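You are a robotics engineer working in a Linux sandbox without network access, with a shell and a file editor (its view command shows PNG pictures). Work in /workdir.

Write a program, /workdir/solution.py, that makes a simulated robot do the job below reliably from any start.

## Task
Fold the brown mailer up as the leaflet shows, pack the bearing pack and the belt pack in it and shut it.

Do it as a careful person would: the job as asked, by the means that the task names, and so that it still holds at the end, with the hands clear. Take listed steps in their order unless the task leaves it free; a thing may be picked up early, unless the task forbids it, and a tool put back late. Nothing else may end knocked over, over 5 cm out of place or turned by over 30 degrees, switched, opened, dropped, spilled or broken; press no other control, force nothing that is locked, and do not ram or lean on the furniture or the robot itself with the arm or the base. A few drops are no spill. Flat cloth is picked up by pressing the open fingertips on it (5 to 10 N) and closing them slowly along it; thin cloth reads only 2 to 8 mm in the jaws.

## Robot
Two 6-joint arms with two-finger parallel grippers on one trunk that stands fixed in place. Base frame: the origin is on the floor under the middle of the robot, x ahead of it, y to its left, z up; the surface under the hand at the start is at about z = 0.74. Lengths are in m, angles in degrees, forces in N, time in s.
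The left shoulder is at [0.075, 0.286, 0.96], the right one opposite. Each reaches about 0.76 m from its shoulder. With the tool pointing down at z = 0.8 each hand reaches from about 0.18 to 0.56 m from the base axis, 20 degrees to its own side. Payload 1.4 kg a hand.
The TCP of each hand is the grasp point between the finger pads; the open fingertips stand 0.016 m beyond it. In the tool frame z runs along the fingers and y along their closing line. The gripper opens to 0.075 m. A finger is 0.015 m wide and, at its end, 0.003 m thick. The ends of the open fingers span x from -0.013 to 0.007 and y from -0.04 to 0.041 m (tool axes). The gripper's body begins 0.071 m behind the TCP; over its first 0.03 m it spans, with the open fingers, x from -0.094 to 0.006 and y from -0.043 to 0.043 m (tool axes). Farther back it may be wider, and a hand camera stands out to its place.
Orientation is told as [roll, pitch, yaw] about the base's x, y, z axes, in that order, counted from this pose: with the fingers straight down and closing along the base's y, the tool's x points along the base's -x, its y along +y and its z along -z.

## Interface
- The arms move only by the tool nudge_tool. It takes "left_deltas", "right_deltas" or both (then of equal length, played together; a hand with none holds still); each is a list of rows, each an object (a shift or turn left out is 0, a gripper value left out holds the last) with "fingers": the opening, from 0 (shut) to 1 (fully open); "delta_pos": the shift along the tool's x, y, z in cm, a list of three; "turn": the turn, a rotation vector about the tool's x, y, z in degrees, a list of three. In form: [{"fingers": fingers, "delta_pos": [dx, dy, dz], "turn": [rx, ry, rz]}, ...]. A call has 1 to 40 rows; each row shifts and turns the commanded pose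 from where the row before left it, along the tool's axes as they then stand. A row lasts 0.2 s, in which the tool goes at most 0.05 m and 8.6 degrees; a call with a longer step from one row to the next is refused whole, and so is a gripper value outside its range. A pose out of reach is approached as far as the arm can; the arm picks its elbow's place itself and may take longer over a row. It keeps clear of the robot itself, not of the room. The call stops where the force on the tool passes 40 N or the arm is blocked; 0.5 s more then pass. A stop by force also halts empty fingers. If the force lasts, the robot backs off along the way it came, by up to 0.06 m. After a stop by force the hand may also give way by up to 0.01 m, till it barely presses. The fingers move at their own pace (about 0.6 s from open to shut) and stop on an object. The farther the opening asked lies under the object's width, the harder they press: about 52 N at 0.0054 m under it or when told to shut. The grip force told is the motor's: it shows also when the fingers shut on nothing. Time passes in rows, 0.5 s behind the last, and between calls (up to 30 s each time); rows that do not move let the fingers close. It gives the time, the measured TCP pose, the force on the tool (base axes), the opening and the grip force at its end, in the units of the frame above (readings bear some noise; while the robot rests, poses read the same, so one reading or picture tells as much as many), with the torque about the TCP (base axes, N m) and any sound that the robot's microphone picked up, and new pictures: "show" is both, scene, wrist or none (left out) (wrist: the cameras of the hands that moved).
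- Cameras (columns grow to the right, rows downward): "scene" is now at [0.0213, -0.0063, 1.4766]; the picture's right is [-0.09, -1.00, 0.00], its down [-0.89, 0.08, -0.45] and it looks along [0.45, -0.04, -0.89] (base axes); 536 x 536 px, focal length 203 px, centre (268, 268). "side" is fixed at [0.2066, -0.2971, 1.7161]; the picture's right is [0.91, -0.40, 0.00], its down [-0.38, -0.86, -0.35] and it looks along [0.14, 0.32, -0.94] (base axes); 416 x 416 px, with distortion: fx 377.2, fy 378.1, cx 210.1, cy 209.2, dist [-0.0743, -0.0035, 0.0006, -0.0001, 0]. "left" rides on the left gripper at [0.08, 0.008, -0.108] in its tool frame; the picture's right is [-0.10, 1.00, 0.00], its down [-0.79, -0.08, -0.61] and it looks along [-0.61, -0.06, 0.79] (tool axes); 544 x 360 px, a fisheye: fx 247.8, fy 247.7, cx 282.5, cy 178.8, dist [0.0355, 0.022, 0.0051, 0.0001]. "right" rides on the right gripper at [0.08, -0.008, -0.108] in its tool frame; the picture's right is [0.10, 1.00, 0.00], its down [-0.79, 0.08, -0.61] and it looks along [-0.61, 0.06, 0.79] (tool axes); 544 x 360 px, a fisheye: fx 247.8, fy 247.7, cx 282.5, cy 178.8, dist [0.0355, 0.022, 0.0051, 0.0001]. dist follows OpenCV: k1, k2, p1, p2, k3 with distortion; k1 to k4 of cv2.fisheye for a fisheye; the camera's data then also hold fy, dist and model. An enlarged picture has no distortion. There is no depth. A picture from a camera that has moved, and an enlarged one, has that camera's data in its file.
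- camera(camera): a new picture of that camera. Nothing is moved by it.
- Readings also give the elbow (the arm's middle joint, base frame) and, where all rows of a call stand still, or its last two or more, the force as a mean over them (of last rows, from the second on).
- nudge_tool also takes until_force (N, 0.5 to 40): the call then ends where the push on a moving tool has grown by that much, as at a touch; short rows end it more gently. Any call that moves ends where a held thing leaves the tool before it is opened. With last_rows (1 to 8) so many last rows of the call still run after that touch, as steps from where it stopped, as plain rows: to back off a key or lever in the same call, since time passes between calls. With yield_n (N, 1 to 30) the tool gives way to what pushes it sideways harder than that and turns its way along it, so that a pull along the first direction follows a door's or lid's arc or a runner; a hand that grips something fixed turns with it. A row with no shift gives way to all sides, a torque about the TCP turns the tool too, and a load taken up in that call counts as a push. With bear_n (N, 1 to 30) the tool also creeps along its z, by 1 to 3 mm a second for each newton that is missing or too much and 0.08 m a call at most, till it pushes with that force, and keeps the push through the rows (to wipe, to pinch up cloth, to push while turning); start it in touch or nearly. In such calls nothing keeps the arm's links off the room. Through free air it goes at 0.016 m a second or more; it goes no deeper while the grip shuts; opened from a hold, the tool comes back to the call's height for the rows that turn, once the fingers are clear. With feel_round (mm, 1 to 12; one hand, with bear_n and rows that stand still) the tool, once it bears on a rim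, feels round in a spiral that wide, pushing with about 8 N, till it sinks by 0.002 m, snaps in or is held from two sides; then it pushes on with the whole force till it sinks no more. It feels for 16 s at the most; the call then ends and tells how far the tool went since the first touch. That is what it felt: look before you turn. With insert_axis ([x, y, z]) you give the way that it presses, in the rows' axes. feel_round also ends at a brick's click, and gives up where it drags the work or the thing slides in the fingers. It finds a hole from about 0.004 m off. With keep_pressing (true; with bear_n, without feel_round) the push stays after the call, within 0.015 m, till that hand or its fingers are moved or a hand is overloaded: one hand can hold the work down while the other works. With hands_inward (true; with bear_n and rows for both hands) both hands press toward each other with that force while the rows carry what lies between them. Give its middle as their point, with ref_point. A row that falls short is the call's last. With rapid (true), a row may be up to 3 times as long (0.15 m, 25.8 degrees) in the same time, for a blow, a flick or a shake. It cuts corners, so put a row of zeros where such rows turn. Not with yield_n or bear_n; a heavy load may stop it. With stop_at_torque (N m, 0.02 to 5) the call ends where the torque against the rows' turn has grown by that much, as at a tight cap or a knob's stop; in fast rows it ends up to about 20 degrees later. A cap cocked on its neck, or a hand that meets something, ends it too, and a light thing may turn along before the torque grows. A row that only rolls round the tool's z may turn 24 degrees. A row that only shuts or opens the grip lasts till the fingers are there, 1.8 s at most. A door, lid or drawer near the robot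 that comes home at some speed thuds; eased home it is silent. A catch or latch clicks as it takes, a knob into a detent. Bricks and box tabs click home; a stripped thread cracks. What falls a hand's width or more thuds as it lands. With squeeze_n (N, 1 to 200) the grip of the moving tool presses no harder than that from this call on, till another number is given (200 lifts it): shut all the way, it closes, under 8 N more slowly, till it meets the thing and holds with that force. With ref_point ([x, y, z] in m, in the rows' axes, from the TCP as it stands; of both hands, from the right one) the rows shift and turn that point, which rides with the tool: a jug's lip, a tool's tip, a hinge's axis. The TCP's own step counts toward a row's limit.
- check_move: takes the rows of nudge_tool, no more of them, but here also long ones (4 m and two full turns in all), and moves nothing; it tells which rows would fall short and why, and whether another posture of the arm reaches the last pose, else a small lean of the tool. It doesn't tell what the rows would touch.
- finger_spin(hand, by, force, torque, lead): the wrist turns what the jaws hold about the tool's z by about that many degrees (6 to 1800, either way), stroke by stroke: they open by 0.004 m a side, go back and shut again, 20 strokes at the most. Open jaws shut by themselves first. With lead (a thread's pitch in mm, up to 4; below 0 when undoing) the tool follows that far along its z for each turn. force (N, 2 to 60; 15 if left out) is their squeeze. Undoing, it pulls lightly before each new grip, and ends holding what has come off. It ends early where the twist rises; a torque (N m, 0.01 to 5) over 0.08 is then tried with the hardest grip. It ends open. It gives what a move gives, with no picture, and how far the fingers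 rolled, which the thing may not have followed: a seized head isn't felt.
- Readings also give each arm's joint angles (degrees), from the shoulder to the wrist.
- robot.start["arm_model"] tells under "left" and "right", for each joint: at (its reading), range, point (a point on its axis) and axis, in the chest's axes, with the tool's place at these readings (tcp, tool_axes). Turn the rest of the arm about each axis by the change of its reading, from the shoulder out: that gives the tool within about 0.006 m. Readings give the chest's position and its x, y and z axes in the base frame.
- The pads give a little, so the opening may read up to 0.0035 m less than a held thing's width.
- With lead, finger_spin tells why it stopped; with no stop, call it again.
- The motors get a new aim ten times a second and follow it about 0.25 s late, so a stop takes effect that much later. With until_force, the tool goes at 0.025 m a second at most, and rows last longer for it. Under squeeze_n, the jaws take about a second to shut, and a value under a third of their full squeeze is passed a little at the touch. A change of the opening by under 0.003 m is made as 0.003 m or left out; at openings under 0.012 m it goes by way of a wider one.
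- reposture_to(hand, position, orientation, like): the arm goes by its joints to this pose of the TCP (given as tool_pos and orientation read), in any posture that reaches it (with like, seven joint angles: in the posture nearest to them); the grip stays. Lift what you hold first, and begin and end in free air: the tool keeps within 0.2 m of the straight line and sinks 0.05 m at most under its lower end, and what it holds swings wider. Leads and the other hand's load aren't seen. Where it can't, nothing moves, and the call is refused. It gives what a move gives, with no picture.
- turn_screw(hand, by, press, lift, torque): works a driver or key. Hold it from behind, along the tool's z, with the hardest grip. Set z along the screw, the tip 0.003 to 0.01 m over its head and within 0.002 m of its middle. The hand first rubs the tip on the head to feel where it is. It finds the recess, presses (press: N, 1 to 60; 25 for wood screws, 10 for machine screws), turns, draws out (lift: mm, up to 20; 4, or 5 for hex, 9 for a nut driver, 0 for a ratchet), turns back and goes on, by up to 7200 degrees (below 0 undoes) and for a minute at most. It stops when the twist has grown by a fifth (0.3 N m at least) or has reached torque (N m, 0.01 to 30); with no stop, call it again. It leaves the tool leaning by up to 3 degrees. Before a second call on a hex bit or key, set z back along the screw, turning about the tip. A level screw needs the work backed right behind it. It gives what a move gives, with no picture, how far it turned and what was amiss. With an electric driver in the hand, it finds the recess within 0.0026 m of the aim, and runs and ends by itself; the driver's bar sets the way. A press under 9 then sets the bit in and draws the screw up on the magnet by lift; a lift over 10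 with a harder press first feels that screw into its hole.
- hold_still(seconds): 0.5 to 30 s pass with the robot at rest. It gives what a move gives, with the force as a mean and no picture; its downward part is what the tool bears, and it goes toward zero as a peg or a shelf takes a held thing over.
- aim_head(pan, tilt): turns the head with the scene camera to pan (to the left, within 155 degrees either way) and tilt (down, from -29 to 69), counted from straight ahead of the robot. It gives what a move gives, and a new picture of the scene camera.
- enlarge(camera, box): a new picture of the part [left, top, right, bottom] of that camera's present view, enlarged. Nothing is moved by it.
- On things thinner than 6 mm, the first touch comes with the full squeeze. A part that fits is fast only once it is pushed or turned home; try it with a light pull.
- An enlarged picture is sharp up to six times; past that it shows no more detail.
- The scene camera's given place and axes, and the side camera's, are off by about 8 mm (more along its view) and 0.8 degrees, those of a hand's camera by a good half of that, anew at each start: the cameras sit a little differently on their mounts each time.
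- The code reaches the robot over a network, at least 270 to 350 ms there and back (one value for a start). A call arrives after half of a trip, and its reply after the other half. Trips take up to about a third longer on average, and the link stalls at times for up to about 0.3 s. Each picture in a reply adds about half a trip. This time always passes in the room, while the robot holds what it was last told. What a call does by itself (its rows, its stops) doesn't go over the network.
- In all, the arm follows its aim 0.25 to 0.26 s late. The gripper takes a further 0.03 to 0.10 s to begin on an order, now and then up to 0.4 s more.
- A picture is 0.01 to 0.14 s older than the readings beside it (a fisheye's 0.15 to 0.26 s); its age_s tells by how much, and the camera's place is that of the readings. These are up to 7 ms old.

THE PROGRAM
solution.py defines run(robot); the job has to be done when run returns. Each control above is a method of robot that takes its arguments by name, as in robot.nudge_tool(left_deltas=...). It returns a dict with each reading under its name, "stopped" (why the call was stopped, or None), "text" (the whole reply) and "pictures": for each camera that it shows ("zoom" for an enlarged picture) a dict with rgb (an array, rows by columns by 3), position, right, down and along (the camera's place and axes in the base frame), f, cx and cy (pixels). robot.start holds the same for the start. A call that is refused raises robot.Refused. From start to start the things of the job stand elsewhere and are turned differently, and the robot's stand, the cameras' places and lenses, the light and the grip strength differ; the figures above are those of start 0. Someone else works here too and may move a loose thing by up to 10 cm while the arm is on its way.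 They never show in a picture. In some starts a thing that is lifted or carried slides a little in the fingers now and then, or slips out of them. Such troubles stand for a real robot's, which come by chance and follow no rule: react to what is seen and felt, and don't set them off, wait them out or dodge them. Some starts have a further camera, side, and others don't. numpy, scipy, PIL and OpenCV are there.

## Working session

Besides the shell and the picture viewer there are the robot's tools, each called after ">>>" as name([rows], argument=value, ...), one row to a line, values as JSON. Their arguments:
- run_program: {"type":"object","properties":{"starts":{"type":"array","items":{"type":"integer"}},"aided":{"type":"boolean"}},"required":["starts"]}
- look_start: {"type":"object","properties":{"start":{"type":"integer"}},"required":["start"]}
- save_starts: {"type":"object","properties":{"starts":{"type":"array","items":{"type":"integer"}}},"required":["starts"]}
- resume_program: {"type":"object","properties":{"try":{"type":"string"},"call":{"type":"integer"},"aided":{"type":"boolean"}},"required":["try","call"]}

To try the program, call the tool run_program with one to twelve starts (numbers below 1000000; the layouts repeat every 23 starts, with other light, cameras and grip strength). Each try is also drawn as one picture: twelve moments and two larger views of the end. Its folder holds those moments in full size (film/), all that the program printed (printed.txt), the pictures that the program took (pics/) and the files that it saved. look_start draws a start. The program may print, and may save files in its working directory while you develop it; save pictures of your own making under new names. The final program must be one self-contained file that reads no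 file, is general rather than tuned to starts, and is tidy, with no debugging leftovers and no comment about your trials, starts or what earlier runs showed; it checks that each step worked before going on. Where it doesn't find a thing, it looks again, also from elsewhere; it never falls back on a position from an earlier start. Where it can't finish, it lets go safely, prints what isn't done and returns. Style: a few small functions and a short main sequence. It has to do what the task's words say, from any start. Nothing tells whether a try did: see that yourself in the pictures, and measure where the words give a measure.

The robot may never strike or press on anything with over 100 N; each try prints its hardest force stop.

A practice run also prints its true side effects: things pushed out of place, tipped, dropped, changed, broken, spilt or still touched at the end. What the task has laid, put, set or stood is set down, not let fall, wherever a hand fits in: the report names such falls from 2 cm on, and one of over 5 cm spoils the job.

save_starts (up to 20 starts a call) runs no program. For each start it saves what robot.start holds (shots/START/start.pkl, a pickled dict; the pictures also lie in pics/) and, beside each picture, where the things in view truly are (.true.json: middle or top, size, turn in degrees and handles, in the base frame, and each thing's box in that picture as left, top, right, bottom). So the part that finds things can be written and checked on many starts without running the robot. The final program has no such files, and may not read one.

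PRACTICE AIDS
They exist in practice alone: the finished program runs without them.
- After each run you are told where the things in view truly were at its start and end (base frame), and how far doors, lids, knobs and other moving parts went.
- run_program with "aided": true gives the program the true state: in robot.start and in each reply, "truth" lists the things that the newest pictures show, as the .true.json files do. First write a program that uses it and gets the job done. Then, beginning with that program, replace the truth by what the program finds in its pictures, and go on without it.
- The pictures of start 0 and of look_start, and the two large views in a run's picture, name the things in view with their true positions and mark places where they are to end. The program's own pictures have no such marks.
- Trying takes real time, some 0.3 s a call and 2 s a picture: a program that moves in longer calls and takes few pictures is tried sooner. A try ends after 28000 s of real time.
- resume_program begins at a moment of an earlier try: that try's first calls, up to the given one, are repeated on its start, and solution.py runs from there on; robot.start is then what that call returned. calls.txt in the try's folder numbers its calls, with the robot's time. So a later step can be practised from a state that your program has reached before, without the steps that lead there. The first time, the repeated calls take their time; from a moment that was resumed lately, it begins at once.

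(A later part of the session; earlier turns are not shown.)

```bash
cd /workdir && cat dev/common.py && cat dev/hook.py && cat dev/f.py && cat dev/mk.py && cat dev/l.sh
```

```text
def J(cell, s):
    a = cell.arms[s]; p, ax = a.command
    log('     q-aim', a.joints - a.solve(a.aim), 'told-q', a.inverse(p + TIP * ax[:, 2], ax) - a.joints, 'lag', a.going * a.lag(a.joints))
_best_place = best_place
def best_place(cell, jobs):
    goal, count = _best_place(cell, jobs); log('  goal', goal.origin, f'{wrap(goal.heading):.0f}', count); return goal, count
_drag = drag
def drag(cell, side, path):
    global VERBOSE
    v, VERBOSE = VERBOSE, False; log('  drag', side, np.round(path[0]), np.round(path[-1])); _drag(cell, side, path); VERBOSE = v
_bring = bring_within_reach
def bring_within_reach(cell, jobs):
    m = _bring(cell, jobs); log('--', jobs[0].name, m.work.__name__, m.side, f'{best_method(cell, jobs[0].methods)[1]:.0f}')
    if jobs[0] in JOBS: save(cell, f'pre{len(JOBS) - len(jobs)}')
    return m
def do(cell, first, last=None):
    for i in range(first, (last or first) + 1):
        ok = JOBS[i].do(cell, JOBS[i:]); save(cell, f'j{i}')
        if not ok and hasattr(cell.robot.r, 'nudge_tool'): raise Failed('not done: ' + JOBS[i].name)
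PEEK = set()
_hmove = Hand.move
def hmove(self, *ways, **kw):
    import sys
    name = sys._getframe(1).f_code.co_name; n = SPLIT.get(name, 99)
    for i in range(0, len(ways), n):
        _hmove(self, *ways[i:i + n], **kw)
        if name in PEEK or name in SPLIT: shot(self.cell, *PEEK_AT)
SPLIT = {}
Hand.move = hmove
PEEK_AT = ((0, 20, 40), 230)
def is_packed(cell, name):
    view, pack = cell.look(cell.box.origin, 150), PACKS[name]
    points = cell.box.point([(x, y, CARD + PACK_HEIGHT) for x in range(-76, 77, 2) for y in range(-48, 49, 2)])
    share = 4 * pack.is_its_colour(*view.sample(view.project(points))).sum() / (pack.length * pack.width); log(f'  {name} share {share:.2f}')
    return share > 0.15
print = lambda *a, **k: log('PRINT', *a)
def full(cell, first=None, last=99):
    import traceback
    try:
        if first is None:
            get_ready(cell); log('  ready', cell.box.origin, f'{cell.box.heading:.0f} edge {cell.table.edge:.0f} inward {np.degrees(np.angle(cell.table.inward)):.0f} end {cell.table.end:.0f}', {k: (v.origin[:2].round(), round(v.heading)) for k, v in cell.packs.items()}, 'sightings', len(cell.sightings)); save(cell, 'cal')
        if first in (None, -1):
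            make_room(cell, JOBS); save(cell, 'room'); first = 0
        for i in range(first, min(last + 1, len(JOBS))):
            persist(cell, JOBS[i:]); save(cell, f'j{i}')
        log('ALL DONE', cell.robot.n, f'{cell.robot.t:.0f}s')
    except Exception:
        log('STOPPED', traceback.format_exc()[-900:]); save(cell, 'stop')
    shot(cell, *PEEK_AT)
_pick = pick_up
def pick_up(cell, name, side, lean): log('  pick', name, side, lean, cell.packs[name].origin[:2]); _pick(cell, name, side, lean)
_carry = carry_toward
def carry_toward(cell, goal): log('  carry'); _carry(cell, goal)
_spy_pics = Spy.__init__
# ================================================================ dev harness
import pickle, base64, time
np.set_printoptions(precision=1, suppress=True, linewidth=220)
LOG = open('log.txt', 'w')
def log(*a): print(*a, file=LOG, flush=True)
SHORT = {'front wall': 'front', 'back wall': 'back', 'tuck flap': 'tuck', 'lid': 'lid'}
for _s, _n in ((1, 'right'), (-1, 'left')):
    SHORT.update({f'{_n} {a}': (b, _s) for a, b in (('front ear', 'front ear'), ('back ear', 'back ear'), ('lid wing', 'wing'), ('outer wall', 'outer'), ('wall top', 'rim'), ('inner wall', 'inner'))})
def nm(k): return k if isinstance(k, str) else k[0].replace(' ear', 'E') + 'RL'[k[1] < 0]
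class Spy:
    def __init__(s, robot, n=0): s.r = robot; s.start = robot.start; s.Refused = robot.Refused; s.n = n; s.folds = {}; s.things = {}; s.cell = None; s.t = 0; s.pics = []; s.shown = {}
    def __getattr__(s, k):
        def call(**kw):
            r = getattr(s.r, k)(**kw); s.n += 1; s.t = r.get('t', s.t)
            ex = [l for l in r['text'].split('\n') if re.search('sound|short|heard|click|thud|slip|left the', l)]
            if ex or r['stopped']: log('  !!', s.n, r['stopped'], ex)
            t = r.get('truth')
            if t and r.get('pictures'):
                now = {}
                for e in (t['things'] if isinstance(t, dict) else t):
                    n = e['name'].replace('brown mailer ', ''); s.things[n] = e
                    if n in SHORT: now[SHORT[n]] = e['now']
                was = dict(s.shown); s.shown.update({k: v for k, v in now.items() if abs(v - was.get(k, 0)) > 0.9}); s.folds.update(now); m = s.things.get('brown mailer')
                if m: log(f'  [{s.n}] TRUE', *(pose if (pose := (m['centre'], m['yaw'] + 90, 'tilt', m['tilt'])) != s.__dict__.get('pose') and not setattr(s, 'pose', pose) else ()), ' '.join(f'{nm(k)}={v:.0f}' for k, v in sorted(now.items(), key=str) if abs(v - was.get(k, 0)) > 0.9 or k in ("back",)))
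                s.pics.append((s.n, dict(s.folds), now, copy.deepcopy({k: v for k, v in s.things.items() if k not in SHORT})))
            return r
        return call
_play = Cell.play
def play(self, steps, **kw):
    _play(self, steps, **kw)
    if VERBOSE:
        for side in steps:
            if self.arms[side].aim.tip[2] > 925 and self.arms[side].aim.tip[0] < 230: continue
            a = self.arms[side]; b = self.box or Box((0, 0, 740), 90); t = a.pose()[0]
            log(f'{self.robot.n} {self.robot.t:.0f}s {a.name[0]} aim', b.local(a.aim.tip).round(0), 'err', (t - a.aim.tip) @ b.axes, 'F', (vec(*self.reading[a.name + '_force']) @ b.axes).round(0), f'o {a.opening:.1f}', f'g {self.reading[a.name + "_grasp_force"]:.0f}' * (a.opening > 1 and self.reading[a.name + "_grasp_force"] > 3))
Cell.play = play
VERBOSE = True
def cheat(cell): cell.box = cell.box.changed(folds={k: v for k, v in cell.robot.folds.items() if abs(v) > 2.5})
def plain(o):
    if isinstance(o, Way): return ('Way', tuple(o))
    if isinstance(o, Box): return ('Box', o.origin, o.heading, o.folds)
    if isinstance(o, dict): return ('dict', {k: plain(v) for k, v in o.items()})
    return ('raw', o)
def unplain(o): return Way(*o[1]) if o[0] == 'Way' else Box(*o[1:]) if o[0] == 'Box' else {k: unplain(v) for k, v in o[1].items()} if o[0] == 'dict' else o[1]
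def save(cell, name):
    st = dict(n=cell.robot.n, arms={s: {k: plain(v) for k, v in a.__dict__.items()} for s, a in cell.arms.items()}, head=(cell.head.lens, cell.head.told),
              cell={k: plain(v) for k, v in cell.__dict__.items() if k not in ('robot', 'reading', 'arms', 'head', 'sightings', 'table')},
              table=cell.table and cell.table.__dict__, folds=cell.robot.folds)
    pickle.dump(st, open(f'ck_{name}.pkl', 'wb')); pickle.dump(cell.robot.pics, open('truths.pkl', 'wb')); log(f'== checkpoint {name} call {cell.robot.n} t {cell.robot.t:.0f}')
def begin(robot):
    if STATE is None: return Cell(Spy(robot))
    import zlib
    st = pickle.loads(zlib.decompress(base64.b64decode(STATE))); cell = Cell.__new__(Cell); cell.robot = Spy(robot, st['n']); cell.robot.folds = st['folds']; cell.reading = robot.start; cell.sightings = []; cell.sounds = []
    cell.arms = {s: Arm(s) for s in SIDES}
    for s in SIDES: cell.arms[s].__dict__.update({k: unplain(v) for k, v in st['arms'][s].items()})
    cell.__dict__.update({k: unplain(v) for k, v in st['cell'].items()})
    cell.box.folds = {k: v for k, v in cell.box.folds.items() if abs(v) > 2.5 or k == 'lid'}; cell.box.heading = wrap(cell.box.heading)
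    cell.head = View.__new__(View); cell.head.lens, cell.head.told = st['head']; cell.head.arm = None
    cell.table = None
    if st['table']: cell.table = Table.__new__(Table); cell.table.__dict__.update(st['table'])
    return cell
def shot(cell, at=(0, 20, 40), r=230): return cell.look(cell.box.point(at), r)
_track = Cell.track
def track(self, *names, **kw):
    was = self.box.folds; _track(self, *names, **kw); b = self.box
    log('  seen', b.origin, f'{b.heading:.1f}', ' '.join(f'{nm(k)}={v:.0f}' for k, v in b.folds.items() if k in names or abs(v - was.get(k, 0)) > 4))
Cell.track = track
def run(robot):
    global VERBOSE; VERBOSE = False
    full(begin(robot))
"""python3 dev/mk.py experiment.py [RUN checkpoint] -> solution.py (dev build)"""
import sys,glob,base64,zlib,pickle
src=''.join(open(f).read() for f in sorted(glob.glob('/workdir/src/*.py')))
state='None'
if len(sys.argv)>2:
    run=glob.glob(f'/workdir/runs/{sys.argv[2]}*')[-1]; raw=open(f'{run}/ck_{sys.argv[3]}.pkl','rb').read()
    state=repr(base64.b64encode(zlib.compress(raw)).decode()); print('resume',run.split('/')[-1],'call',pickle.loads(raw)['n'])
out=src+open('/workdir/dev/hook.py').read()+f'\nSTATE = {state}\n'+open('/workdir/dev/common.py').read()+open(sys.argv[1]).read()
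compile(out,'solution.py','exec'); open('/workdir/solution.py','w').write(out)
if len(sys.argv)>2:
    import os,types,traceback; os.chdir('/tmp'); g={}; exec(compile(out,'solution.py','exec'),g)
    import numpy as np,itertools; BP=np.array(list(itertools.product((-90,6),(-57,57),(-86,-112)))+list(itertools.product((72,104),(-22,22),(-110,-145)))); lowest=[99]
    worst=[99,None]; said=[]
    def play(self,steps,**kw):
        for s,st in steps.items():
            a=self.arms[s]
            for w in st:
                m=a.margin(w)
                low=(w.tip+BP@w.tool.T)[:,2].min()-740
                if low<lowest[0]: lowest[:]=round(low),a.name,self.box.local(w.tip).round()
                if m<worst[0]: worst[:]=m,(a.name,self.box.local(w.tip).round())
            a.aim=st[-1]; a.joints=a.solve(a.aim)
            g_=[w.grip for w in st if w.grip is not None]
            if g_: a.opening=g_[-1]
    def check(self,side,ways):
        for w in ways:
            m=self.arms[side].margin(w)
            if m<2 and not said.append(1) and len(said)<5: print('UNREACHABLE',self.arms[side].name,self.box.local(w.tip).round(),self.arms[side].solve(w).round(), 'line',[f.lineno for f in traceback.extract_stack() if f.filename=='solution.py'])
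    C=g['Cell']; C.play=play; C.check_reach=check; C.look=C.overview=C.track=C.look_from_hand=lambda *a,**k:None; g['drag_toward']=lambda c,goal:setattr(c,'box',Box_(goal.origin,goal.heading,c.box.folds)); Box_=g['Box']; g['find_packs']=g['look_for_pack']=lambda *a:True; flip=itertools.cycle((False,True)); g['is_packed']=lambda *a:next(flip); g['save']=g['J']=g['check_hold']=lambda *a,**k:None; g['Arm'].learn_lag=g['Hand'].check_grip=lambda *a:None
    try: g['run'](types.SimpleNamespace(start={},Refused=Exception))
    except Exception: print('DRY:',traceback.format_exc()[-500:])
    print('dry run: worst margin %.0f'%worst[0],worst[1],'lowest body',lowest)
#!/bin/bash
# log of the newest run, and a sheet of its zoom pictures
d=$(ls -d /workdir/runs/* | tail -1); cat $d/log.txt | cut -c1-230; python3 /workdir/dev/sheet.py - "${1:-zoom}" "${2:-:}" "${3:-3}" "${4:-480}"
```

```bash
cd /workdir && wc -l src/*.py && cat src/80_jobs.py
```

```text
  181 src/10_base.py
  158 src/20_arm.py
  254 src/30_vision.py
  220 src/40_cell.py
  127 src/45_table.py
  106 src/47_plan.py
   58 src/50_setup.py
  104 src/60_fold.py
  111 src/62_sides.py
  133 src/65_lid.py
  159 src/70_packs.py
   68 src/80_jobs.py
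 1679 total
# ---------------------------------------------------------------- the job

def fold(cell, jobs):
    """Does the first of the jobs, and tells whether its creases stand as they should."""
    job, method = jobs[0], bring_within_reach(cell, jobs)
    method.work(Hand(cell, method.side), Hand(cell, -method.side))
    cell.box = cell.box.changed(folds={name: angle for name, angle in job.folds.items() if not cell.box.is_settled(name)})
    cell.track(*job.folds)
    return all(cell.box.folds[name] >= least for name, least in job.least.items())


def shut(cell, jobs):
    return fold(cell, jobs) and is_lid_down(cell)


Job = namedtuple('Job', 'name methods folds least do', defaults=({}, {}, fold))


def either_hand(work, sequels=()):
    return [Method(work, side, sequels) for side in SIDES]


JOBS = [
    Job('crease the lid', either_hand(crease_lid), {'lid': 12}, {'lid': 6}),
    Job('raise the back wall', either_hand(raise_back_wall), {'back': 22}, {'back': 10}),
    Job('lift the front wall', either_hand(lift_front_wall), {'front': 35}, {'front': 20}),
    Job('fold the front wall up', either_hand(fold_front_wall), {'front': 85}, {'front': 70}),
    Job('fold the back wall up', either_hand(fold_back_wall), {'back': 85, 'lid': 4}, {'back': 68}),
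    *[Job('fold two ears in', [Method(fold_ears, side)], {('front ear', side): 85, ('back ear', side): 85},
          {('front ear', side): 68, ('back ear', side): 68}) for side in SIDES],
    *[job for side in SIDES for job in (
        Job('lift a side flap', [Method(lift_side_flap, side)], {('outer', side): 30}, {('outer', side): 16}),
        Job('roll a side wall in', [Method(roll_side_wall, side)], {('outer', side): 50, ('rim', side): 50, ('inner', side): 60},
            {('inner', side): LATCHED['inner']}))],
    *[Job(name, either_hand(reach_berths), do=stow) for name in PACKS],
    Job('fold the tuck flap', either_hand(fold_tuck), {'tuck': 60}, {'tuck': 40}),
    Job('fold the wings', either_hand(fold_wings, either_hand(shut_lid)), {'lid': 24}, {('wing', side): WING_REST for side in SIDES}),
    Job('shut the lid', either_hand(shut_lid), {'lid': 90, 'tuck': 90}, {'lid': 75}, shut),
]


def persist(cell, jobs):
    """Does the first of the jobs, anew if need be."""
    job = jobs[0]
    for attempt in range(4):
        try:
            if job.do(cell, jobs):
                return
            print(f'{job.name}: the result is not as it should be')
        except Failed as trouble:
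            print(f'{job.name}: {trouble}')
            cell.withdraw()
            cell.track(*job.folds)
    raise Failed('it did not work in four attempts')


def run(robot):
    cell, jobs = Cell(robot), list(JOBS)
    try:
        get_ready(cell)
        make_room(cell, jobs)
        while jobs:
            persist(cell, jobs)
            jobs.pop(0)
        print('The mailer is folded, packed and shut.')
    except (Failed, robot.Refused) as trouble:
        cell.withdraw()
        print(f'Stopped: {trouble}.  Not done: {"; ".join(job.name for job in jobs)}.')
```

```bash
cd /workdir && sed -i 's/^def log(\*a): print(\*a, file=LOG, flush=True)/def log(*a): LOG.write(" ".join(map(str, a)) + "\\n"); LOG.flush()/' dev/hook.py && sed -i '/^_spy_pics/d' dev/common.py && grep -n "def log" dev/hook.py && python3 dev/mk.py dev/f.py && cat src/10_base.py src/20_arm.py
```

```text
5:def log(*a): LOG.write(" ".join(map(str, a)) + "\n"); LOG.flush()
"""Folds the brown mailer as its leaflet shows, packs the two packs and shuts the lid.

Lengths are in mm, angles in degrees, forces in N.  The box frame has its origin on the table under the
middle of the box's floor, X to the box's right, Y toward its lid and Z up.  A side is +1 (right) or -1 (left).
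"""
import copy
import re
from collections import namedtuple

import cv2
import numpy as np
from scipy.ndimage import map_coordinates
from scipy.optimize import least_squares
from scipy.spatial.transform import Rotation

X, Y, Z = np.eye(3)
RIGHT, LEFT = 1, -1
SIDES = (RIGHT, LEFT)


class Failed(Exception):
    """A step that could not be done."""


def vec(*values):
    return np.array(values, float)


def unit(v):
    return v / np.maximum(np.linalg.norm(v, axis=-1, keepdims=True), 1e-9)


def dot(a, b):
    return (a * b).sum(-1)


def spin(rotation_vector):
    return cv2.Rodrigues(np.radians(np.asarray(rotation_vector, float)))[0]


def spin_of(matrix):
    return Rotation.from_matrix(matrix).as_rotvec(degrees=True)


def sin(angle):
    return np.sin(np.radians(angle))


def cos(angle):
    return np.cos(np.radians(angle))


def bearing(x, y):
    return np.degrees(np.arctan2(y, x))


def wrap(angle):
    return (angle + 180) % 360 - 180


# ---------------------------------------------------------------- the mailer

CARD = 3.0
Panel = namedtuple('Panel', 'parent hinge axis outline')


def blank_panels():
    """The die line.  A panel is named by its kind, and by its side too if it comes in a pair."""
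    def whole(half):
        return np.array(half + [(-x, y) for x, y in half[::-1]], float)

    def strip(x0, y0, x1, y1):
        return [(x0, -y0), (x1, -y1), (x1, y1), (x0, y0)]

    ear = [(85, 54.5), (129.5, 55), (133.4, 58.5), (133, 90.6), (110, 106.5), (85, 107.5)]
    wing = [(77, 113), (82, 113), (89, 116), (103, 126), (115.5, 140), (125.8, 156), (125.7, 188.5), (77, 205.7)]
    inner = [(153.1, 49.5), (208, 46.5), (208, 37), (210.6, 35.5), (210.6, 18.5), (208, 17)]
    panels = {
        'floor': Panel(None, 0 * X, X, whole([(88.2, -52.5), (88.2, 52.5)])),
        'front': Panel('floor', -52.5 * Y, -X, whole([(85, -52.5), (85, -110), (10.5, -110), (7.5, -102.5), (1, -99.5)])),
        'back': Panel('floor', 52.5 * Y, X, whole([(85, 52.5), (85, 110.5)])),
        'lid': Panel('back', 110.5 * Y, X, whole([(77, 110.5), (77, 212.2)])),
        'tuck': Panel('lid', 212.2 * Y, X, whole([(72.5, 212.2), (72.5, 243), (70, 253), (62, 262), (52, 264.5)]))}
    for side in SIDES:
        for kind, parent, hinge, outline in (
                ('front ear', 'front', 85, [(x, -y) for x, y in ear]),
                ('back ear', 'back', 85, ear),
                ('wing', 'lid', 77, wing),
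                ('outer', 'floor', 88.2, strip(88.2, 53.5, 146.3, 53.5)),
                ('rim', ('outer', side), 146.3, strip(146.3, 49.5, 153.1, 49.5)),
                ('inner', ('rim', side), 153.1, inner + [(x, -y) for x, y in inner[::-1]])):
            panels[kind, side] = Panel(parent, side * hinge * X, -side * Y, np.array(outline) * (side, 1.0))
    return panels


def border(outline, spacing=4):
    """Points along an outline and the outward normal at each."""
    turning = np.sign(cv2.contourArea(outline.astype('float32'), True))
    points, normals = [], []
    for a, b in zip(outline, np.roll(outline, -1, 0)):
        count = int(np.linalg.norm(b - a) / spacing)
        points += [[*(a + (b - a) * (i + 0.5) / count), 0] for i in range(count)]
        normals += [turning * unit(vec(b[1] - a[1], a[0] - b[0], 0))] * count
    return np.array(points), np.array(normals)


def stencil(outline):
    mask = np.zeros((1200, 1200), 'uint8')
    return cv2.fillPoly(mask, [np.round(outline * 2 + 600).astype('int32')], 1).astype(bool)


def within(name, points):
    """Which points of the die line's plane lie on a panel."""
    u, v = np.clip(points[:, :2] * 2 + 600.5, 0, 1199).astype(int).T
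    return STENCILS[name][v, u]


PANELS = blank_panels()
BORDERS = {name: border(panel.outline) for name, panel in PANELS.items()}
STENCILS = {name: stencil(panel.outline) for name, panel in PANELS.items()}
IS_CUT = np.concatenate([~np.any([within(other, points + 0.9 * normals) for other in PANELS if other != name], 0)
                         for name, (points, normals) in BORDERS.items()])
LATCHED = {'front': 90, 'back': 90, 'front ear': 90, 'back ear': 90, 'outer': 90, 'rim': 81, 'inner': 99}
WING_REST = 103                 # where a wing stays after it was pressed flat
MIDDLE = vec(0, 45, 0)          # the flat blank's centre of mass


class Box:
    """Where the mailer lies, the direction of its Y, and how far each crease is folded."""

    def __init__(self, origin, heading, folds=None):
        self.origin, self.heading, self.folds = np.array(origin, float), heading, dict(folds or {})
        self.axes = spin((heading - 90) * Z)

    def point(self, local):
        return self.origin + np.asarray(local) @ self.axes.T

    def local(self, point):
        return (np.asarray(point) - self.origin) @ self.axes

    def changed(self, shift=(0, 0, 0), folds=None):
        """A copy, shifted by x, y and a turn, with some folds replaced."""
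        return Box(self.origin + (*shift[:2], 0), self.heading + shift[2], {**self.folds, **(folds or {})})

    def is_settled(self, name):
        """Whether a crease's angle is known for good: it is held by a side wall's tabs, or is that of a folded wing."""
        kind, sides = (name, SIDES) if isinstance(name, str) else (name[0], name[1:])
        if kind == 'wing':
            return self.folds.get(name) == WING_REST
        return kind in LATCHED and any(self.folds.get(('inner', side)) == LATCHED['inner'] for side in sides)

    def frames(self):
        """For each panel, the map from the die line to its mid-plane in the base frame."""
        frames = {None: (self.axes, self.origin + CARD / 2 * Z)}
        for name, panel in PANELS.items():
            axes, origin = frames[panel.parent]
            fold = spin(panel.axis * self.folds.get(name, 0))
            frames[name] = axes @ fold, origin + axes @ (panel.hinge - fold @ panel.hinge)
        del frames[None]
        return frames

    def edges(self):
        """Points on all panels' borders, their outward normals and their panels' normals."""
        parts = [(BORDERS[name][0] @ axes.T + origin, BORDERS[name][1] @ axes.T, np.tile(axes[:, 2], (len(BORDERS[name][0]), 1)))
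                 for name, (axes, origin) in self.frames().items()]
        return [np.vstack(part) for part in zip(*parts)]

    def middle(self):
        """About where the centre of mass lies, in the box frame."""
        return MIDDLE * (1 + 2 * cos(self.folds.get('back', 0))) / 3

    def first_hit(self, eye, points):
        """At what share of the way from the eye to each point the card is met (inf for never)."""
        nearest = np.full(len(points), np.inf)
        for name, (axes, origin) in self.frames().items():
            start, rays = (eye - origin) @ axes, (points - eye) @ axes
            share = -start[2] / (rays[:, 2] + 1e-9)
            nearest = np.where(within(name, start + rays * share[:, None]) & (share > 0), np.minimum(nearest, share), nearest)
        return nearest


# ---------------------------------------------------------------- the arms

LIMITS = vec([-148, 173], [-88, 118], [2, 175], [-88, 88], [2, 178], [-118, 118])
UPPER_ARM, FOREARM, FOREARM_BEND, WRIST, HAND, HAND_OFFSET, TIP = 264, 252.3, 13.76, 74, 182.3, 44, 16
MOTOR_GIVE = np.degrees(0.001 / vec(60, 60, 50, 10, 10, 10))    # degrees per N mm; this shows in the readings
WRIST_GIVE = vec(0, 0, 0, 0.0012, 0.0012, 0.0012)               # degrees per N mm; this does not
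FRICTION_LAG = vec(0.28, 0.3, 0.28, 0.7, 0.75, 0.75)            # by which an unloaded joint trails its command
LOAD_FRICTION = 0.12
WEIGHTS = vec(0, 26, 20, 9.8, 9.8, 9.8)                         # what each joint carries, reckoned at the hand
BACKLASH = 0.1
TRUNK_FRONT = 170
POINTING_DOWN = np.diag([-1.0, 1.0, -1.0])
NO_FORCE = np.zeros(3)
Way = namedtuple('Way', 'tip tool force grip', defaults=(NO_FORCE, None))


def tool(sail=0, back=0, out=0):
    """The right hand's axes in the box frame.  The fingers' slanted edge (the sail) first points along Y;
    the hand then leans back toward -Y and out toward X, and the whole is turned about Z by `sail`."""
    return spin(sail * Z) @ spin(out * Y) @ spin(back * X) @ spin(90 * Z) @ POINTING_DOWN


class Arm:
    """Kinematics of one arm, with its errors of build, and the pose that it was last told."""

    def __init__(self, side):
        self.side, self.name = side, 'right' if side == RIGHT else 'left'
        self.shoulder = vec(60, -300 * side, 960)
        self.errors = np.zeros((6, 3))      # six joint zeros, base shift and turn, camera shift and turn
        self.friction, self.going = FRICTION_LAG.copy(), np.zeros(6)
        self.as_read = self.joints = self.opening = self.command = self.aim = self.turning_point = None

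    def forward(self, q):
        """The fingertips' nominal place, the tool's axes, and the joints' levers for a force at a point."""
        out = vec(cos(q[0]), self.side * sin(q[0]), 0)
        across, pitch = np.cross(Z, out), q[1] + q[2] + q[3]

        def link(angle):
            return sin(angle) * out + cos(angle) * Z

        upper = self.shoulder + 20 * out
        elbow = upper + UPPER_ARM * link(q[1])
        fore = elbow + FOREARM * link(q[1] + q[2] - FOREARM_BEND)
        wrist = fore + WRIST * link(pitch)
        yaw_axis = self.side * link(pitch + 90)
        axes = spin(yaw_axis * (q[4] - 90)) @ np.c_[link(pitch + 90), across, link(pitch)]
        axes = axes @ spin(self.side * q[5] * Z)
        tip = wrist + HAND * axes[:, 2] + HAND_OFFSET * axes[:, 0]
        joint_axes = [self.side * Z, across, across, across, yaw_axis, self.side * axes[:, 2]]
        return tip, axes, lambda point: np.cross(joint_axes, point - np.array([self.shoulder, upper, elbow, fore, wrist, wrist]))

    def inverse(self, tip, axes):
        """The joint angles for a pose, or for an array of poses."""
        tool_x, tool_y, tool_z = np.moveaxis(axes, -1, 0)
        wrist = tip - HAND * tool_z - HAND_OFFSET * tool_x - self.shoulder
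        out = unit(wrist * (1, 1, 0))
        pitch = bearing(tool_z[..., 2], dot(tool_z, out)) % 360
        yaw = np.degrees(np.arcsin(np.clip(dot(tool_z, np.cross(Z, out)), -1, 1)))
        unrolled = cos(pitch)[..., None] * out - sin(pitch)[..., None] * Z
        roll = bearing(dot(unrolled, tool_x), -dot(unrolled, tool_y))
        r, z = dot(wrist, out) - 20 - WRIST * sin(pitch), wrist[..., 2] - WRIST * cos(pitch)
        elbow = np.degrees(np.arccos(np.clip((r * r + z * z - UPPER_ARM ** 2 - FOREARM ** 2) / (2 * UPPER_ARM * FOREARM), -1, 1)))
        lift = bearing(z, r) - bearing(UPPER_ARM + FOREARM * cos(elbow), FOREARM * sin(elbow))
        elbow += FOREARM_BEND
        return np.stack([self.side * bearing(out[..., 0], out[..., 1]), lift, elbow, pitch - lift - elbow,
                         90 - self.side * yaw, self.side * roll], -1)

    def torques(self, q, force=NO_FORCE):
        """The joints' torques from the arm's weight, and for a push of the fingertips."""
        tip, axes, levers = self.forward(q)
        return -WEIGHTS * levers(tip - axes @ vec(35, 0, 140))[:, 2], levers(tip) @ force

    def sag(self, q):
        return WRIST_GIVE * self.torques(q)[0]

    def lag(self, q, force=NO_FORCE):
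        weight, push = self.torques(q, force)
        return self.friction + LOAD_FRICTION * MOTOR_GIVE * abs(weight - push)

    def pose(self, q=None, errors=None):
        """Where the fingertips and the tool truly are at these joint readings."""
        q, errors = self.joints if q is None else q, self.errors if errors is None else errors
        tip, axes, _ = self.forward(q + errors[:2].ravel() + self.sag(q))
        tilt = spin(errors[3])
        return self.shoulder + errors[2] + tilt @ (tip - self.shoulder), tilt @ axes

    def solve(self, way):
        tilt = spin(-self.errors[3])
        q = self.inverse(self.shoulder + tilt @ (way.tip - self.shoulder - self.errors[2]), tilt @ way.tool)
        return q - self.errors[:2].ravel() - self.sag(q)

    def outline(self, way, q):
        """Outermost points of the hand, its camera and the wrist."""
        width = 37 + (self.opening if way.grip is None else way.grip) / 2
        points = [way.tip + way.tool @ vec(*point) for point in (
            (0, 0, 0), (-81, width, -86), (-81, -width, -86), (6, width, -86), (6, -width, -86), (100, 0, -128), (-HAND_OFFSET, 0, -HAND))]
        pitch = q[..., 1:4].sum(-1, keepdims=True)
        return np.array(points + [points[-1] - WRIST * (sin(pitch) * unit((points[-1] - self.shoulder) * (1, 1, 0)) + cos(pitch) * Z)])

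    def margin(self, way):
        """What the arm has to spare at a pose: degrees to a joint's limit, or steps of 3 mm to its full stretch or the trunk."""
        q = self.inverse(way.tip, way.tool)
        x, _, z = np.moveaxis(self.outline(way, q), -1, 0)
        trunk = np.minimum(np.min(x[:-2] + 0.75 * np.maximum(z[:-2] - 860, 0), 0), np.min(x[-2:] + 0.4 * np.maximum(z[-2:] - 910, 0), 0))
        stretch = (UPPER_ARM + FOREARM) * (cos(6) - cos((q[..., 2] - FOREARM_BEND) / 2))
        return np.min([np.minimum(q - LIMITS[:, 0], LIMITS[:, 1] - q).min(-1), stretch / 3, (trunk - TRUNK_FRONT) / 3], 0)

    def read(self, reading):
        axes = Rotation.from_euler('xyz', reading[self.name + '_orientation'], degrees=True).as_matrix() @ POINTING_DOWN
        self.as_read = 1000 * vec(*reading[self.name + '_tool_pos']) + TIP * axes[:, 2], axes
        self.joints = self.inverse(*self.as_read) - BACKLASH * self.going
        self.opening = 1000 * reading[self.name + '_opening']

    def steps(self, ways, pace):
        """The poses, one for each row, on straight lines through the ways."""
        steps, last = [], self.aim
        for way in ways:
            turn, swing = spin_of(last.tool.T @ way.tool), abs(self.inverse(*way[:2]) - self.inverse(*last[:2]))[:5].max()
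            count = int(np.ceil(max(max(np.linalg.norm(way.tip - last.tip), 4.5 * swing) / pace, np.linalg.norm(turn) / 7,
                                    np.linalg.norm(way.force - last.force) / 4, 1)))
            steps += [Way(last.tip + (way.tip - last.tip) * share, last.tool @ spin(turn * share),
                          last.force + (way.force - last.force) * share, way.grip)
                      for share in np.arange(1, count + 1) / count]
            last = way
        return steps

    def glide(self, way):
        """The poses, one for each row, on a straight line in joint space."""
        start, end = self.solve(self.aim), self.solve(way)
        poses = [self.pose(start + (end - start) * share) for share in np.linspace(0, 1, 9)]
        count = 1 + int(8 * max(max(np.linalg.norm(b[0] - a[0]) / 44, np.linalg.norm(spin_of(a[1].T @ b[1])) / 7.8)
                                for a, b in zip(poses, poses[1:])))
        return [Way(*self.pose(start + (end - start) * i / count), grip=way.grip) for i in range(1, count)] + [way]

    def rows(self, steps):
        """Rows for the steps, each with the state after it.  The command leads each joint by its friction
        and by what the soft joint gives under the step's force."""
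        rows, (point, axes), going, turning_point = [], self.command, self.going, self.turning_point
        for step in steps:
            q = self.solve(step)
            moving = (abs(q - turning_point) > 0.3) | ((q - turning_point) * going > 0)
            going, turning_point = np.where(moving, np.sign(q - turning_point), going), np.where(moving, q, turning_point)
            told = q + going * self.lag(q, step.force) + (MOTOR_GIVE + WRIST_GIVE) * self.torques(q, step.force)[1]
            tip, new_axes, _ = self.forward(np.clip(told, LIMITS[:, 0] + 1, LIMITS[:, 1] - 1))
            shift, turn = (tip - TIP * new_axes[:, 2] - point) @ axes, spin_of(axes.T @ new_axes)
            share = 1 / max(1, np.linalg.norm(shift) / 49, np.linalg.norm(turn) / 8.5)
            point, axes = point + axes @ shift * share, axes @ spin(turn * share)
            row = {'delta_pos': list(shift * share / 10), 'turn': list(turn * share)}
            rows.append((row if step.grip is None else {**row, 'fingers': step.grip / 75}, ((point, axes), step, going, turning_point)))
        return rows

    def learn_lag(self, travel):
        """After a move through free air, notes how far the joints that moved have stayed behind."""
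        point, axes = self.command
        behind = self.inverse(point + TIP * axes[:, 2], axes) - self.joints
        self.friction += 0.3 * np.clip(behind * self.going - self.lag(self.joints), -0.5, 0.5) * (travel * self.going > 1.5)
```

```bash
cd /workdir && cat src/40_cell.py src/45_table.py
```

```text
# ---------------------------------------------------------------- the robot

OPEN, SHUT = 75, 0


class Cell:
    """The robot, and what is known of the table and the mailer."""

    def __init__(self, robot):
        self.robot, self.reading = robot, robot.start
        self.arms = {side: Arm(side) for side in SIDES}
        self.head, self.head_errors = View(robot.start['pictures']['scene']), np.zeros((2, 3))
        self.box = self.table = None
        self.sightings, self.sounds, self.packs = [], [], {}
        self.note(robot.start)

    def note(self, reading):
        self.reading = reading
        self.sounds += re.findall('heard: (.*)', reading['text'])
        for arm in self.arms.values():
            arm.read(reading)

    def play(self, steps, settle=1, **options):
        """Runs the steps of one or both arms.  Card that gives way in the fingers stops a call; the rest then follows."""
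        done, count = 0, max(map(len, steps.values())) + settle
        while done < count:
            plans = {self.arms[side]: self.arms[side].rows((part + part[-1:] * count)[done:min(count, done + 40)]) for side, part in steps.items()}
            self.note(self.robot.nudge_tool(**{arm.name + '_deltas': [row for row, _ in plan] for arm, plan in plans.items()}, **options))
            stopped = self.reading['stopped'] or ''
            gave_way = re.search(r'row (\d+).*left the tool', stopped)
            if not gave_way and (stopped or 'short' in self.reading['text']):
                self.withdraw()
                raise Failed(f'a move was cut short: {stopped or "out of reach"}')
            ran = int(gave_way[1]) if gave_way else min(40, count - done)
            for arm, plan in plans.items():
                arm.command, arm.aim, arm.going, arm.turning_point = plan[ran - 1][1]
            for side, arm in self.arms.items() if gave_way else ():
                tip, axes = arm.as_read
                arm.command, steps = (tip - TIP * axes[:, 2], axes), {side: [arm.aim], **steps}
            done += ran

    def check_reach(self, side, ways):
        if min(self.arms[side].margin(way) for way in ways) < 0:
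            raise Failed(f'the {self.arms[side].name} hand cannot reach its work')

    def move(self, side, *ways, pace=25, braced=False, **options):
        """Moves a hand along straight lines.  If braced, the other hand pushes back as hard as this one pushes."""
        self.check_reach(side, ways)
        steps = {side: self.arms[side].steps(ways, pace)}
        if braced:
            steps[-side] = [self.arms[-side].aim._replace(force=step.force * (-1, -1, 0)) for step in steps[side]]
        self.play(steps, **options)

    def fly(self, goals):
        """Moves hands through free air, each by its ways in turn."""
        steps, starts = {}, {}
        for side, ways in goals.items():
            self.check_reach(side, ways)
            arm, steps[side] = copy.copy(self.arms[side]), []
            for way in ways:
                steps[side] += arm.glide(way)
                arm.aim = way
            starts[side] = arm.solve(steps[side][-3:][0]) if len(steps[side]) > 2 else arm.joints
        self.play(steps, settle=2)
        for side, start in starts.items():
            self.arms[side].learn_lag(self.arms[side].joints - start)

    def parking(self, side):
        return Way(vec(225, -300 * side, 930), POINTING_DOWN)

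    def park(self, *sides):
        self.fly({side: [self.parking(side)] for side in sides})

    def repose(self, side):
        """Sends a hand to its parking pose by its joints, which also makes its command known."""
        arm, way = self.arms[side], self.parking(side)
        like = list(arm.solve(way))
        self.note(self.robot.reposture_to(hand=arm.name, position=list((way.tip + TIP * Z) / 1000), orientation=[0, 0, 0],
                                          like=like[:2] + [0] + like[2:]))
        arm.command, arm.aim = (way.tip + TIP * Z, way.tool), Way(*arm.pose())
        arm.going, arm.turning_point = np.zeros(6), arm.joints

    def withdraw(self):
        """Lets go, draws both hands back along their fingers and parks them, wherever they were stopped."""
        for side, arm in self.arms.items():
            tip = arm.pose()[0]
            if tip[2] < 960 and np.linalg.norm(tip - self.parking(side).tip) > 60:
                holding = 1 < arm.opening < 60 and self.reading[arm.name + '_grasp_force'] > 4
                rows = [{'fingers': min(arm.opening + 45, OPEN) / OPEN}] * 4 * holding + [{'delta_pos': [0, 0, -2.5]}] * 7
                self.note(self.robot.nudge_tool(**{arm.name + '_deltas': rows}))
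        for side in SIDES:
            self.repose(side)

    def look(self, point, radius):
        """An enlarged picture from the head, of a ball round the point."""
        self.head.correct(self.head_errors)
        centre, half = self.head.project(point), radius * self.head.lens['f'] / ((point - self.head.eye) @ self.head.axes[:, 2])
        corners = np.clip(np.r_[centre - half, centre + half], 0, 2 * self.head.lens['cx'])
        return View(self.robot.enlarge(camera='scene', box=[int(c) for c in corners])['pictures']['zoom']).correct(self.head_errors)

    def overview(self):
        return View(self.robot.camera(camera='scene')['pictures']['scene']).correct(self.head_errors)

    def track(self, *creases, alone=False):
        """Looks where the mailer is now and how far the named creases are folded; searches for it if it was moved."""
        for attempt in range(3):
            guess = search_mailer(self.overview(), self.box, 60)[1] if attempt else self.box
            found = fit_mailer(self.look(guess.point((0, 30, 20)), 260), guess, creases, alone)
            if found:
                self.box = found
                return
        raise Failed('the mailer is not where, or not folded as, it should be')

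    def look_from_hand(self, side):
        arm = self.arms[side]
        return View(self.robot.camera(camera=arm.name)['pictures'][arm.name], arm).correct(arm.errors)


def placed(frame, side, way):
    """A way given in a box's frame for the right hand, in the base frame; mirrored if it is for the left."""
    mirror = frame.axes * (side, 1, 1)
    return Way(frame.origin + mirror @ way.tip, mirror @ way.tool * (1, side, 1), mirror @ way.force, way.grip)


class Rehearsal:
    """Stands in for a hand and only notes the ways that it is sent."""

    def __init__(self, side, frame):
        self.side, self.frame, self.ways = side, frame, []

    def note(self, ways):
        for way in ways:
            self.ways.append(way._replace(grip=self.ways[-1].grip) if way.grip is None and self.ways else way)

    def fly(self, *ways):
        self.note(ways)

    def move(self, *ways, **manner):
        self.note(ways)

    def park(self):
        pass

    def look(self, *kinds):
        pass

    def check_grip(self, layers):
        pass

    def heard(self, sound):
        return True

    def crease(self, kind):
        return kind if kind in PANELS else (kind, self.side)

    def fold(self, kind):
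        return self.frame.folds.get(self.crease(kind), 0)

    def assume(self, folds):
        """Notes how some creases on this hand's side must stand now."""
        self.frame.folds.update({self.crease(kind): angle for kind, angle in folds.items()})

    def press(self, point, axes, force, grip):
        """Comes down on a point and presses on it."""
        self.fly(Way(point + 40 * Z, axes, grip=grip))
        self.move(Way(point + 10 * Z, axes), Way(point, axes), Way(point, axes), Way(point, axes, -force * Z), pace=12)

    def pinch(self, *ways):
        self.move(*ways, ways[-1]._replace(grip=SHUT))
        self.check_grip(1)

    def back_off(self, distance=70):
        tip, axes, *_ = self.ways[-1]
        self.move(Way(tip, axes), Way(tip - distance * axes[:, 2], axes))

    def leave(self, distance=70):
        self.back_off(distance)
        self.park()


class Hand(Rehearsal):
    """A hand at work.  Its ways are written as for the right hand, in the mailer's frame or another."""

    def __init__(self, cell, side, frame=None):
        super().__init__(side, frame or cell.box)
        self.cell, self.arm, self.sounds_before = cell, cell.arms[side], len(cell.sounds)

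    def placed(self, ways):
        self.note(ways)
        return [placed(self.frame, self.side, way) for way in ways]

    def fly(self, *ways):
        self.cell.fly({self.side: self.placed(ways)})

    def move(self, *ways, **manner):
        self.cell.move(self.side, *self.placed(ways), **manner)

    def check_grip(self, layers):
        if not -2.2 < self.arm.opening - layers * CARD < 1.5 * layers ** 2:
            raise Failed(f'the {self.arm.name} hand does not hold the card as it should')

    def park(self):
        self.cell.park(self.side)

    def look(self, *kinds):
        """Sets the frame anew where the mailer is seen now.  The named creases on this hand's side may have changed."""
        self.cell.track(*map(self.crease, kinds), alone=True)
        self.frame = self.cell.box

    def assume(self, folds):
        super().assume(folds)
        self.cell.box.folds.update({self.crease(kind): angle for kind, angle in folds.items()})

    def heard(self, sound):
        """Whether a sound was heard since this hand began its work."""
        return any(sound in text for text in self.cell.sounds[self.sounds_before:])

    def miss(self):
        """How far the fingertips are from where they were sent."""
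        return (self.arm.pose()[0] - self.arm.aim.tip) @ self.frame.axes * (self.side, 1, 1)
# ---------------------------------------------------------------- the table, and dragging the mailer about on it
# Places on the table are complex numbers here.

def flat(points):
    return points[..., 0] + 1j * points[..., 1]


def raised(place, height):
    return vec(place.real, place.imag, height)


class Table:
    """The table's front edge and right end, and the room on it."""

    def __init__(self, views, box):
        green = np.any([is_table(*from_above(view, box.origin[2])) for view in views], 0).astype('uint8')
        _, labels, stats, _ = cv2.connectedComponentsWithStats(cv2.morphologyEx(green, cv2.MORPH_OPEN, np.ones((5, 5))))
        top = labels == 1 + stats[1:, cv2.CC_STAT_AREA].argmax()
        hull = flat(cv2.convexHull(GRID[top].astype('float32'))[:, 0].astype(float))
        sides = np.roll(hull, -1) - hull
        inward = 1j * sides / abs(sides)
        front = (abs(sides) * ((hull / inward).real > 0)).argmax()
        self.inward, self.edge = inward[front], (hull[front] / inward[front]).real - CELL / 2
        self.end = np.percentile((flat(GRID[top]) / self.inward).imag, 0.3)
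        under_card = np.isfinite(box.first_hit(box.origin + 1e5 * Z, np.c_[GRID.reshape(-1, 2), np.zeros(top.size)]))
        self.free = top | (self.depth(flat(GRID)) < 8) | (cv2.dilate(under_card.reshape(top.shape).astype('uint8'), np.ones((7, 7))) > 0)
        self.clear(0, 0)

    def depth(self, places):
        """How far behind the front edge."""
        return (places / self.inward).real - self.edge

    def from_end(self, places):
        """How far to the left of the right end, where a wall stands."""
        return (places / self.inward).imag - self.end

    def clear(self, place, radius):
        self.free |= abs(flat(GRID) - place) < radius
        outside, inside = (cv2.distanceTransform(mask.astype('uint8'), cv2.DIST_L2, 5) for mask in (self.free, ~self.free))
        self.distances = CELL * (outside - inside)

    def room(self, places, height=0):
        """How far it is to the nearest thing that is not to be moved; such things are low, or lean away."""
        index = [np.clip(((part - first) / CELL + 0.5).astype(int), 0, size - 1)
                 for part, first, size in zip((places.real, places.imag), GRID[0, 0], GRID.shape)]
        return np.minimum(self.distances[tuple(index)] + 0.25 * height, self.from_end(places))


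GYRATION, DRAG_FORCE, CARD_FRICTION = 150, 6, 0.35
DRAG_SPOTS = np.array([complex(x, y) for x in range(-180, 181, 30) for y in range(-30, 31, 30) if abs(x) != 90] +
                      [complex(x, y) for x in range(-60, 61, 30) for y in (-85, 80, 125, 155, 185)])


def footprint(box):
    """Points of the mailer's outline seen from above, from its centre of mass."""
    hull = cv2.convexHull(box.local(box.edges()[0])[:, :2].astype('float32'))[:, 0]
    return flat(border(cv2.approxPolyDP(hull, 3, True)[:, 0].astype(float), 22)[0] - box.middle())


def centre_and_turn(box):
    return flat(box.point(box.middle())), flat(box.axes[:, 0])


def room_for(cell, places):
    return np.min([cell.table.room(places)] + [abs(places - flat(pack.origin)) - 40 for pack in cell.packs.values()], 0)


def way_to_go(centre, turn, goal):
    """About how far the mailer has yet to be dragged; turning it also shifts it."""
    goal_centre, goal_turn = centre_and_turn(goal)
    shift, swing = abs(centre - goal_centre), 125 * abs(np.angle(turn / goal_turn))
    return np.maximum(shift, swing) + 0.3 * (shift + swing)


def plan_stroke(cell, goal):
    """The best stroke of one fingertip, behind which the card trails: the hand, the tip's path and the mailer after it."""
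    table, box = cell.table, cell.box
    centre, turn = centre_and_turn(box)
    spots = DRAG_SPOTS[(DRAG_SPOTS.imag < 40) | (box.folds.get('back', 0) < 5)]
    lever = (spots - flat(box.middle()))[:, None, None]
    pull, length = np.exp(1j * np.radians(np.arange(0, 360, 15)))[:, None], np.r_[0:320:10]
    rate = (pull * lever.conj()).imag / (abs(lever) ** 2 + GYRATION ** 2) + 1e-9
    turns = turn * np.exp(1j * rate * length)
    centres = centre + (pull - 1j * rate * lever) * (turns - turn) / (1j * rate)
    tips = centres + turns * lever
    rooms = np.min([room_for(cell, centres + turns * point) for point in footprint(box)], 0)
    safe = ((rooms >= min(14, rooms[0, 0, 0] - 3)) & (table.depth(centres) > min(60, table.depth(centre) - 3))
            & (table.depth(tips) > 12) & (table.from_end(tips) > 90) & (tips.real > 205))
    costs = []
    for side in SIDES:
        reach = tips - flat(cell.arms[side].shoulder)
        fine = safe & (abs(reach) > 220) & (abs(reach) < 620) & (table.room(tips + 60 * reach / abs(reach)) > 25)
        costs.append(np.where(np.cumprod(fine, -1), way_to_go(centres, turns, goal) + 0.03 * length + 0.01 * abs(reach), np.inf))
    hand, spot, way, end = np.unravel_index(np.argmin(costs), np.shape(costs))
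    if end == 0:
        raise Failed('there is no room to move the mailer')
    after = box.changed((0, 0, np.degrees(np.angle(turns[spot, way, end] / turn))))
    after.origin += raised(centres[spot, way, end] - centre_and_turn(after)[0], 0)
    return SIDES[hand], tips[spot, way, :end + 1], after


def reaching(arm, point, force=NO_FORCE):
    """A way to a point with the sail away from the shoulder, leaning back as far as the distance needs."""
    reach = (point - arm.shoulder)[:2]
    return Way(point, spin((bearing(*reach) - 90) * Z) @ tool(0, np.interp(np.linalg.norm(reach), (430, 630), (0, 38))), force, SHUT)


def drag(cell, side, path):
    """Presses a fingertip on the card and draws it along the path."""
    arm = cell.arms[side]
    points = [raised(place, cell.box.origin[2] + CARD) for place in (*path, 1.6 * path[-1] - 0.6 * path[-2])]
    cell.fly({side: [reaching(arm, points[0] + 45 * Z)]})
    cell.move(side, *[reaching(arm, points[0] + height * Z, -force * Z) for height, force in ((10, 0), (0, 0), (0, 0), (0, DRAG_FORCE))], pace=12)
    offset = (arm.pose()[0] - points[0]) * (1, 1, 0)
    cell.move(side, *[reaching(arm, b + offset, DRAG_FORCE * (CARD_FRICTION * unit(b - a) - Z)) for a, b in zip(points, points[1:])],
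              reaching(arm, points[-1] + offset, DRAG_FORCE * (CARD_FRICTION * unit(points[-1] - points[-2]) - Z)),
              reaching(arm, points[-1] + offset), reaching(arm, points[-1] + offset + 45 * Z), pace=15)
    cell.park(side)


def drag_toward(cell, goal):
    side, path, after = plan_stroke(cell, goal)
    drag(cell, side, path)
    cell.box = after
    cell.track()
```

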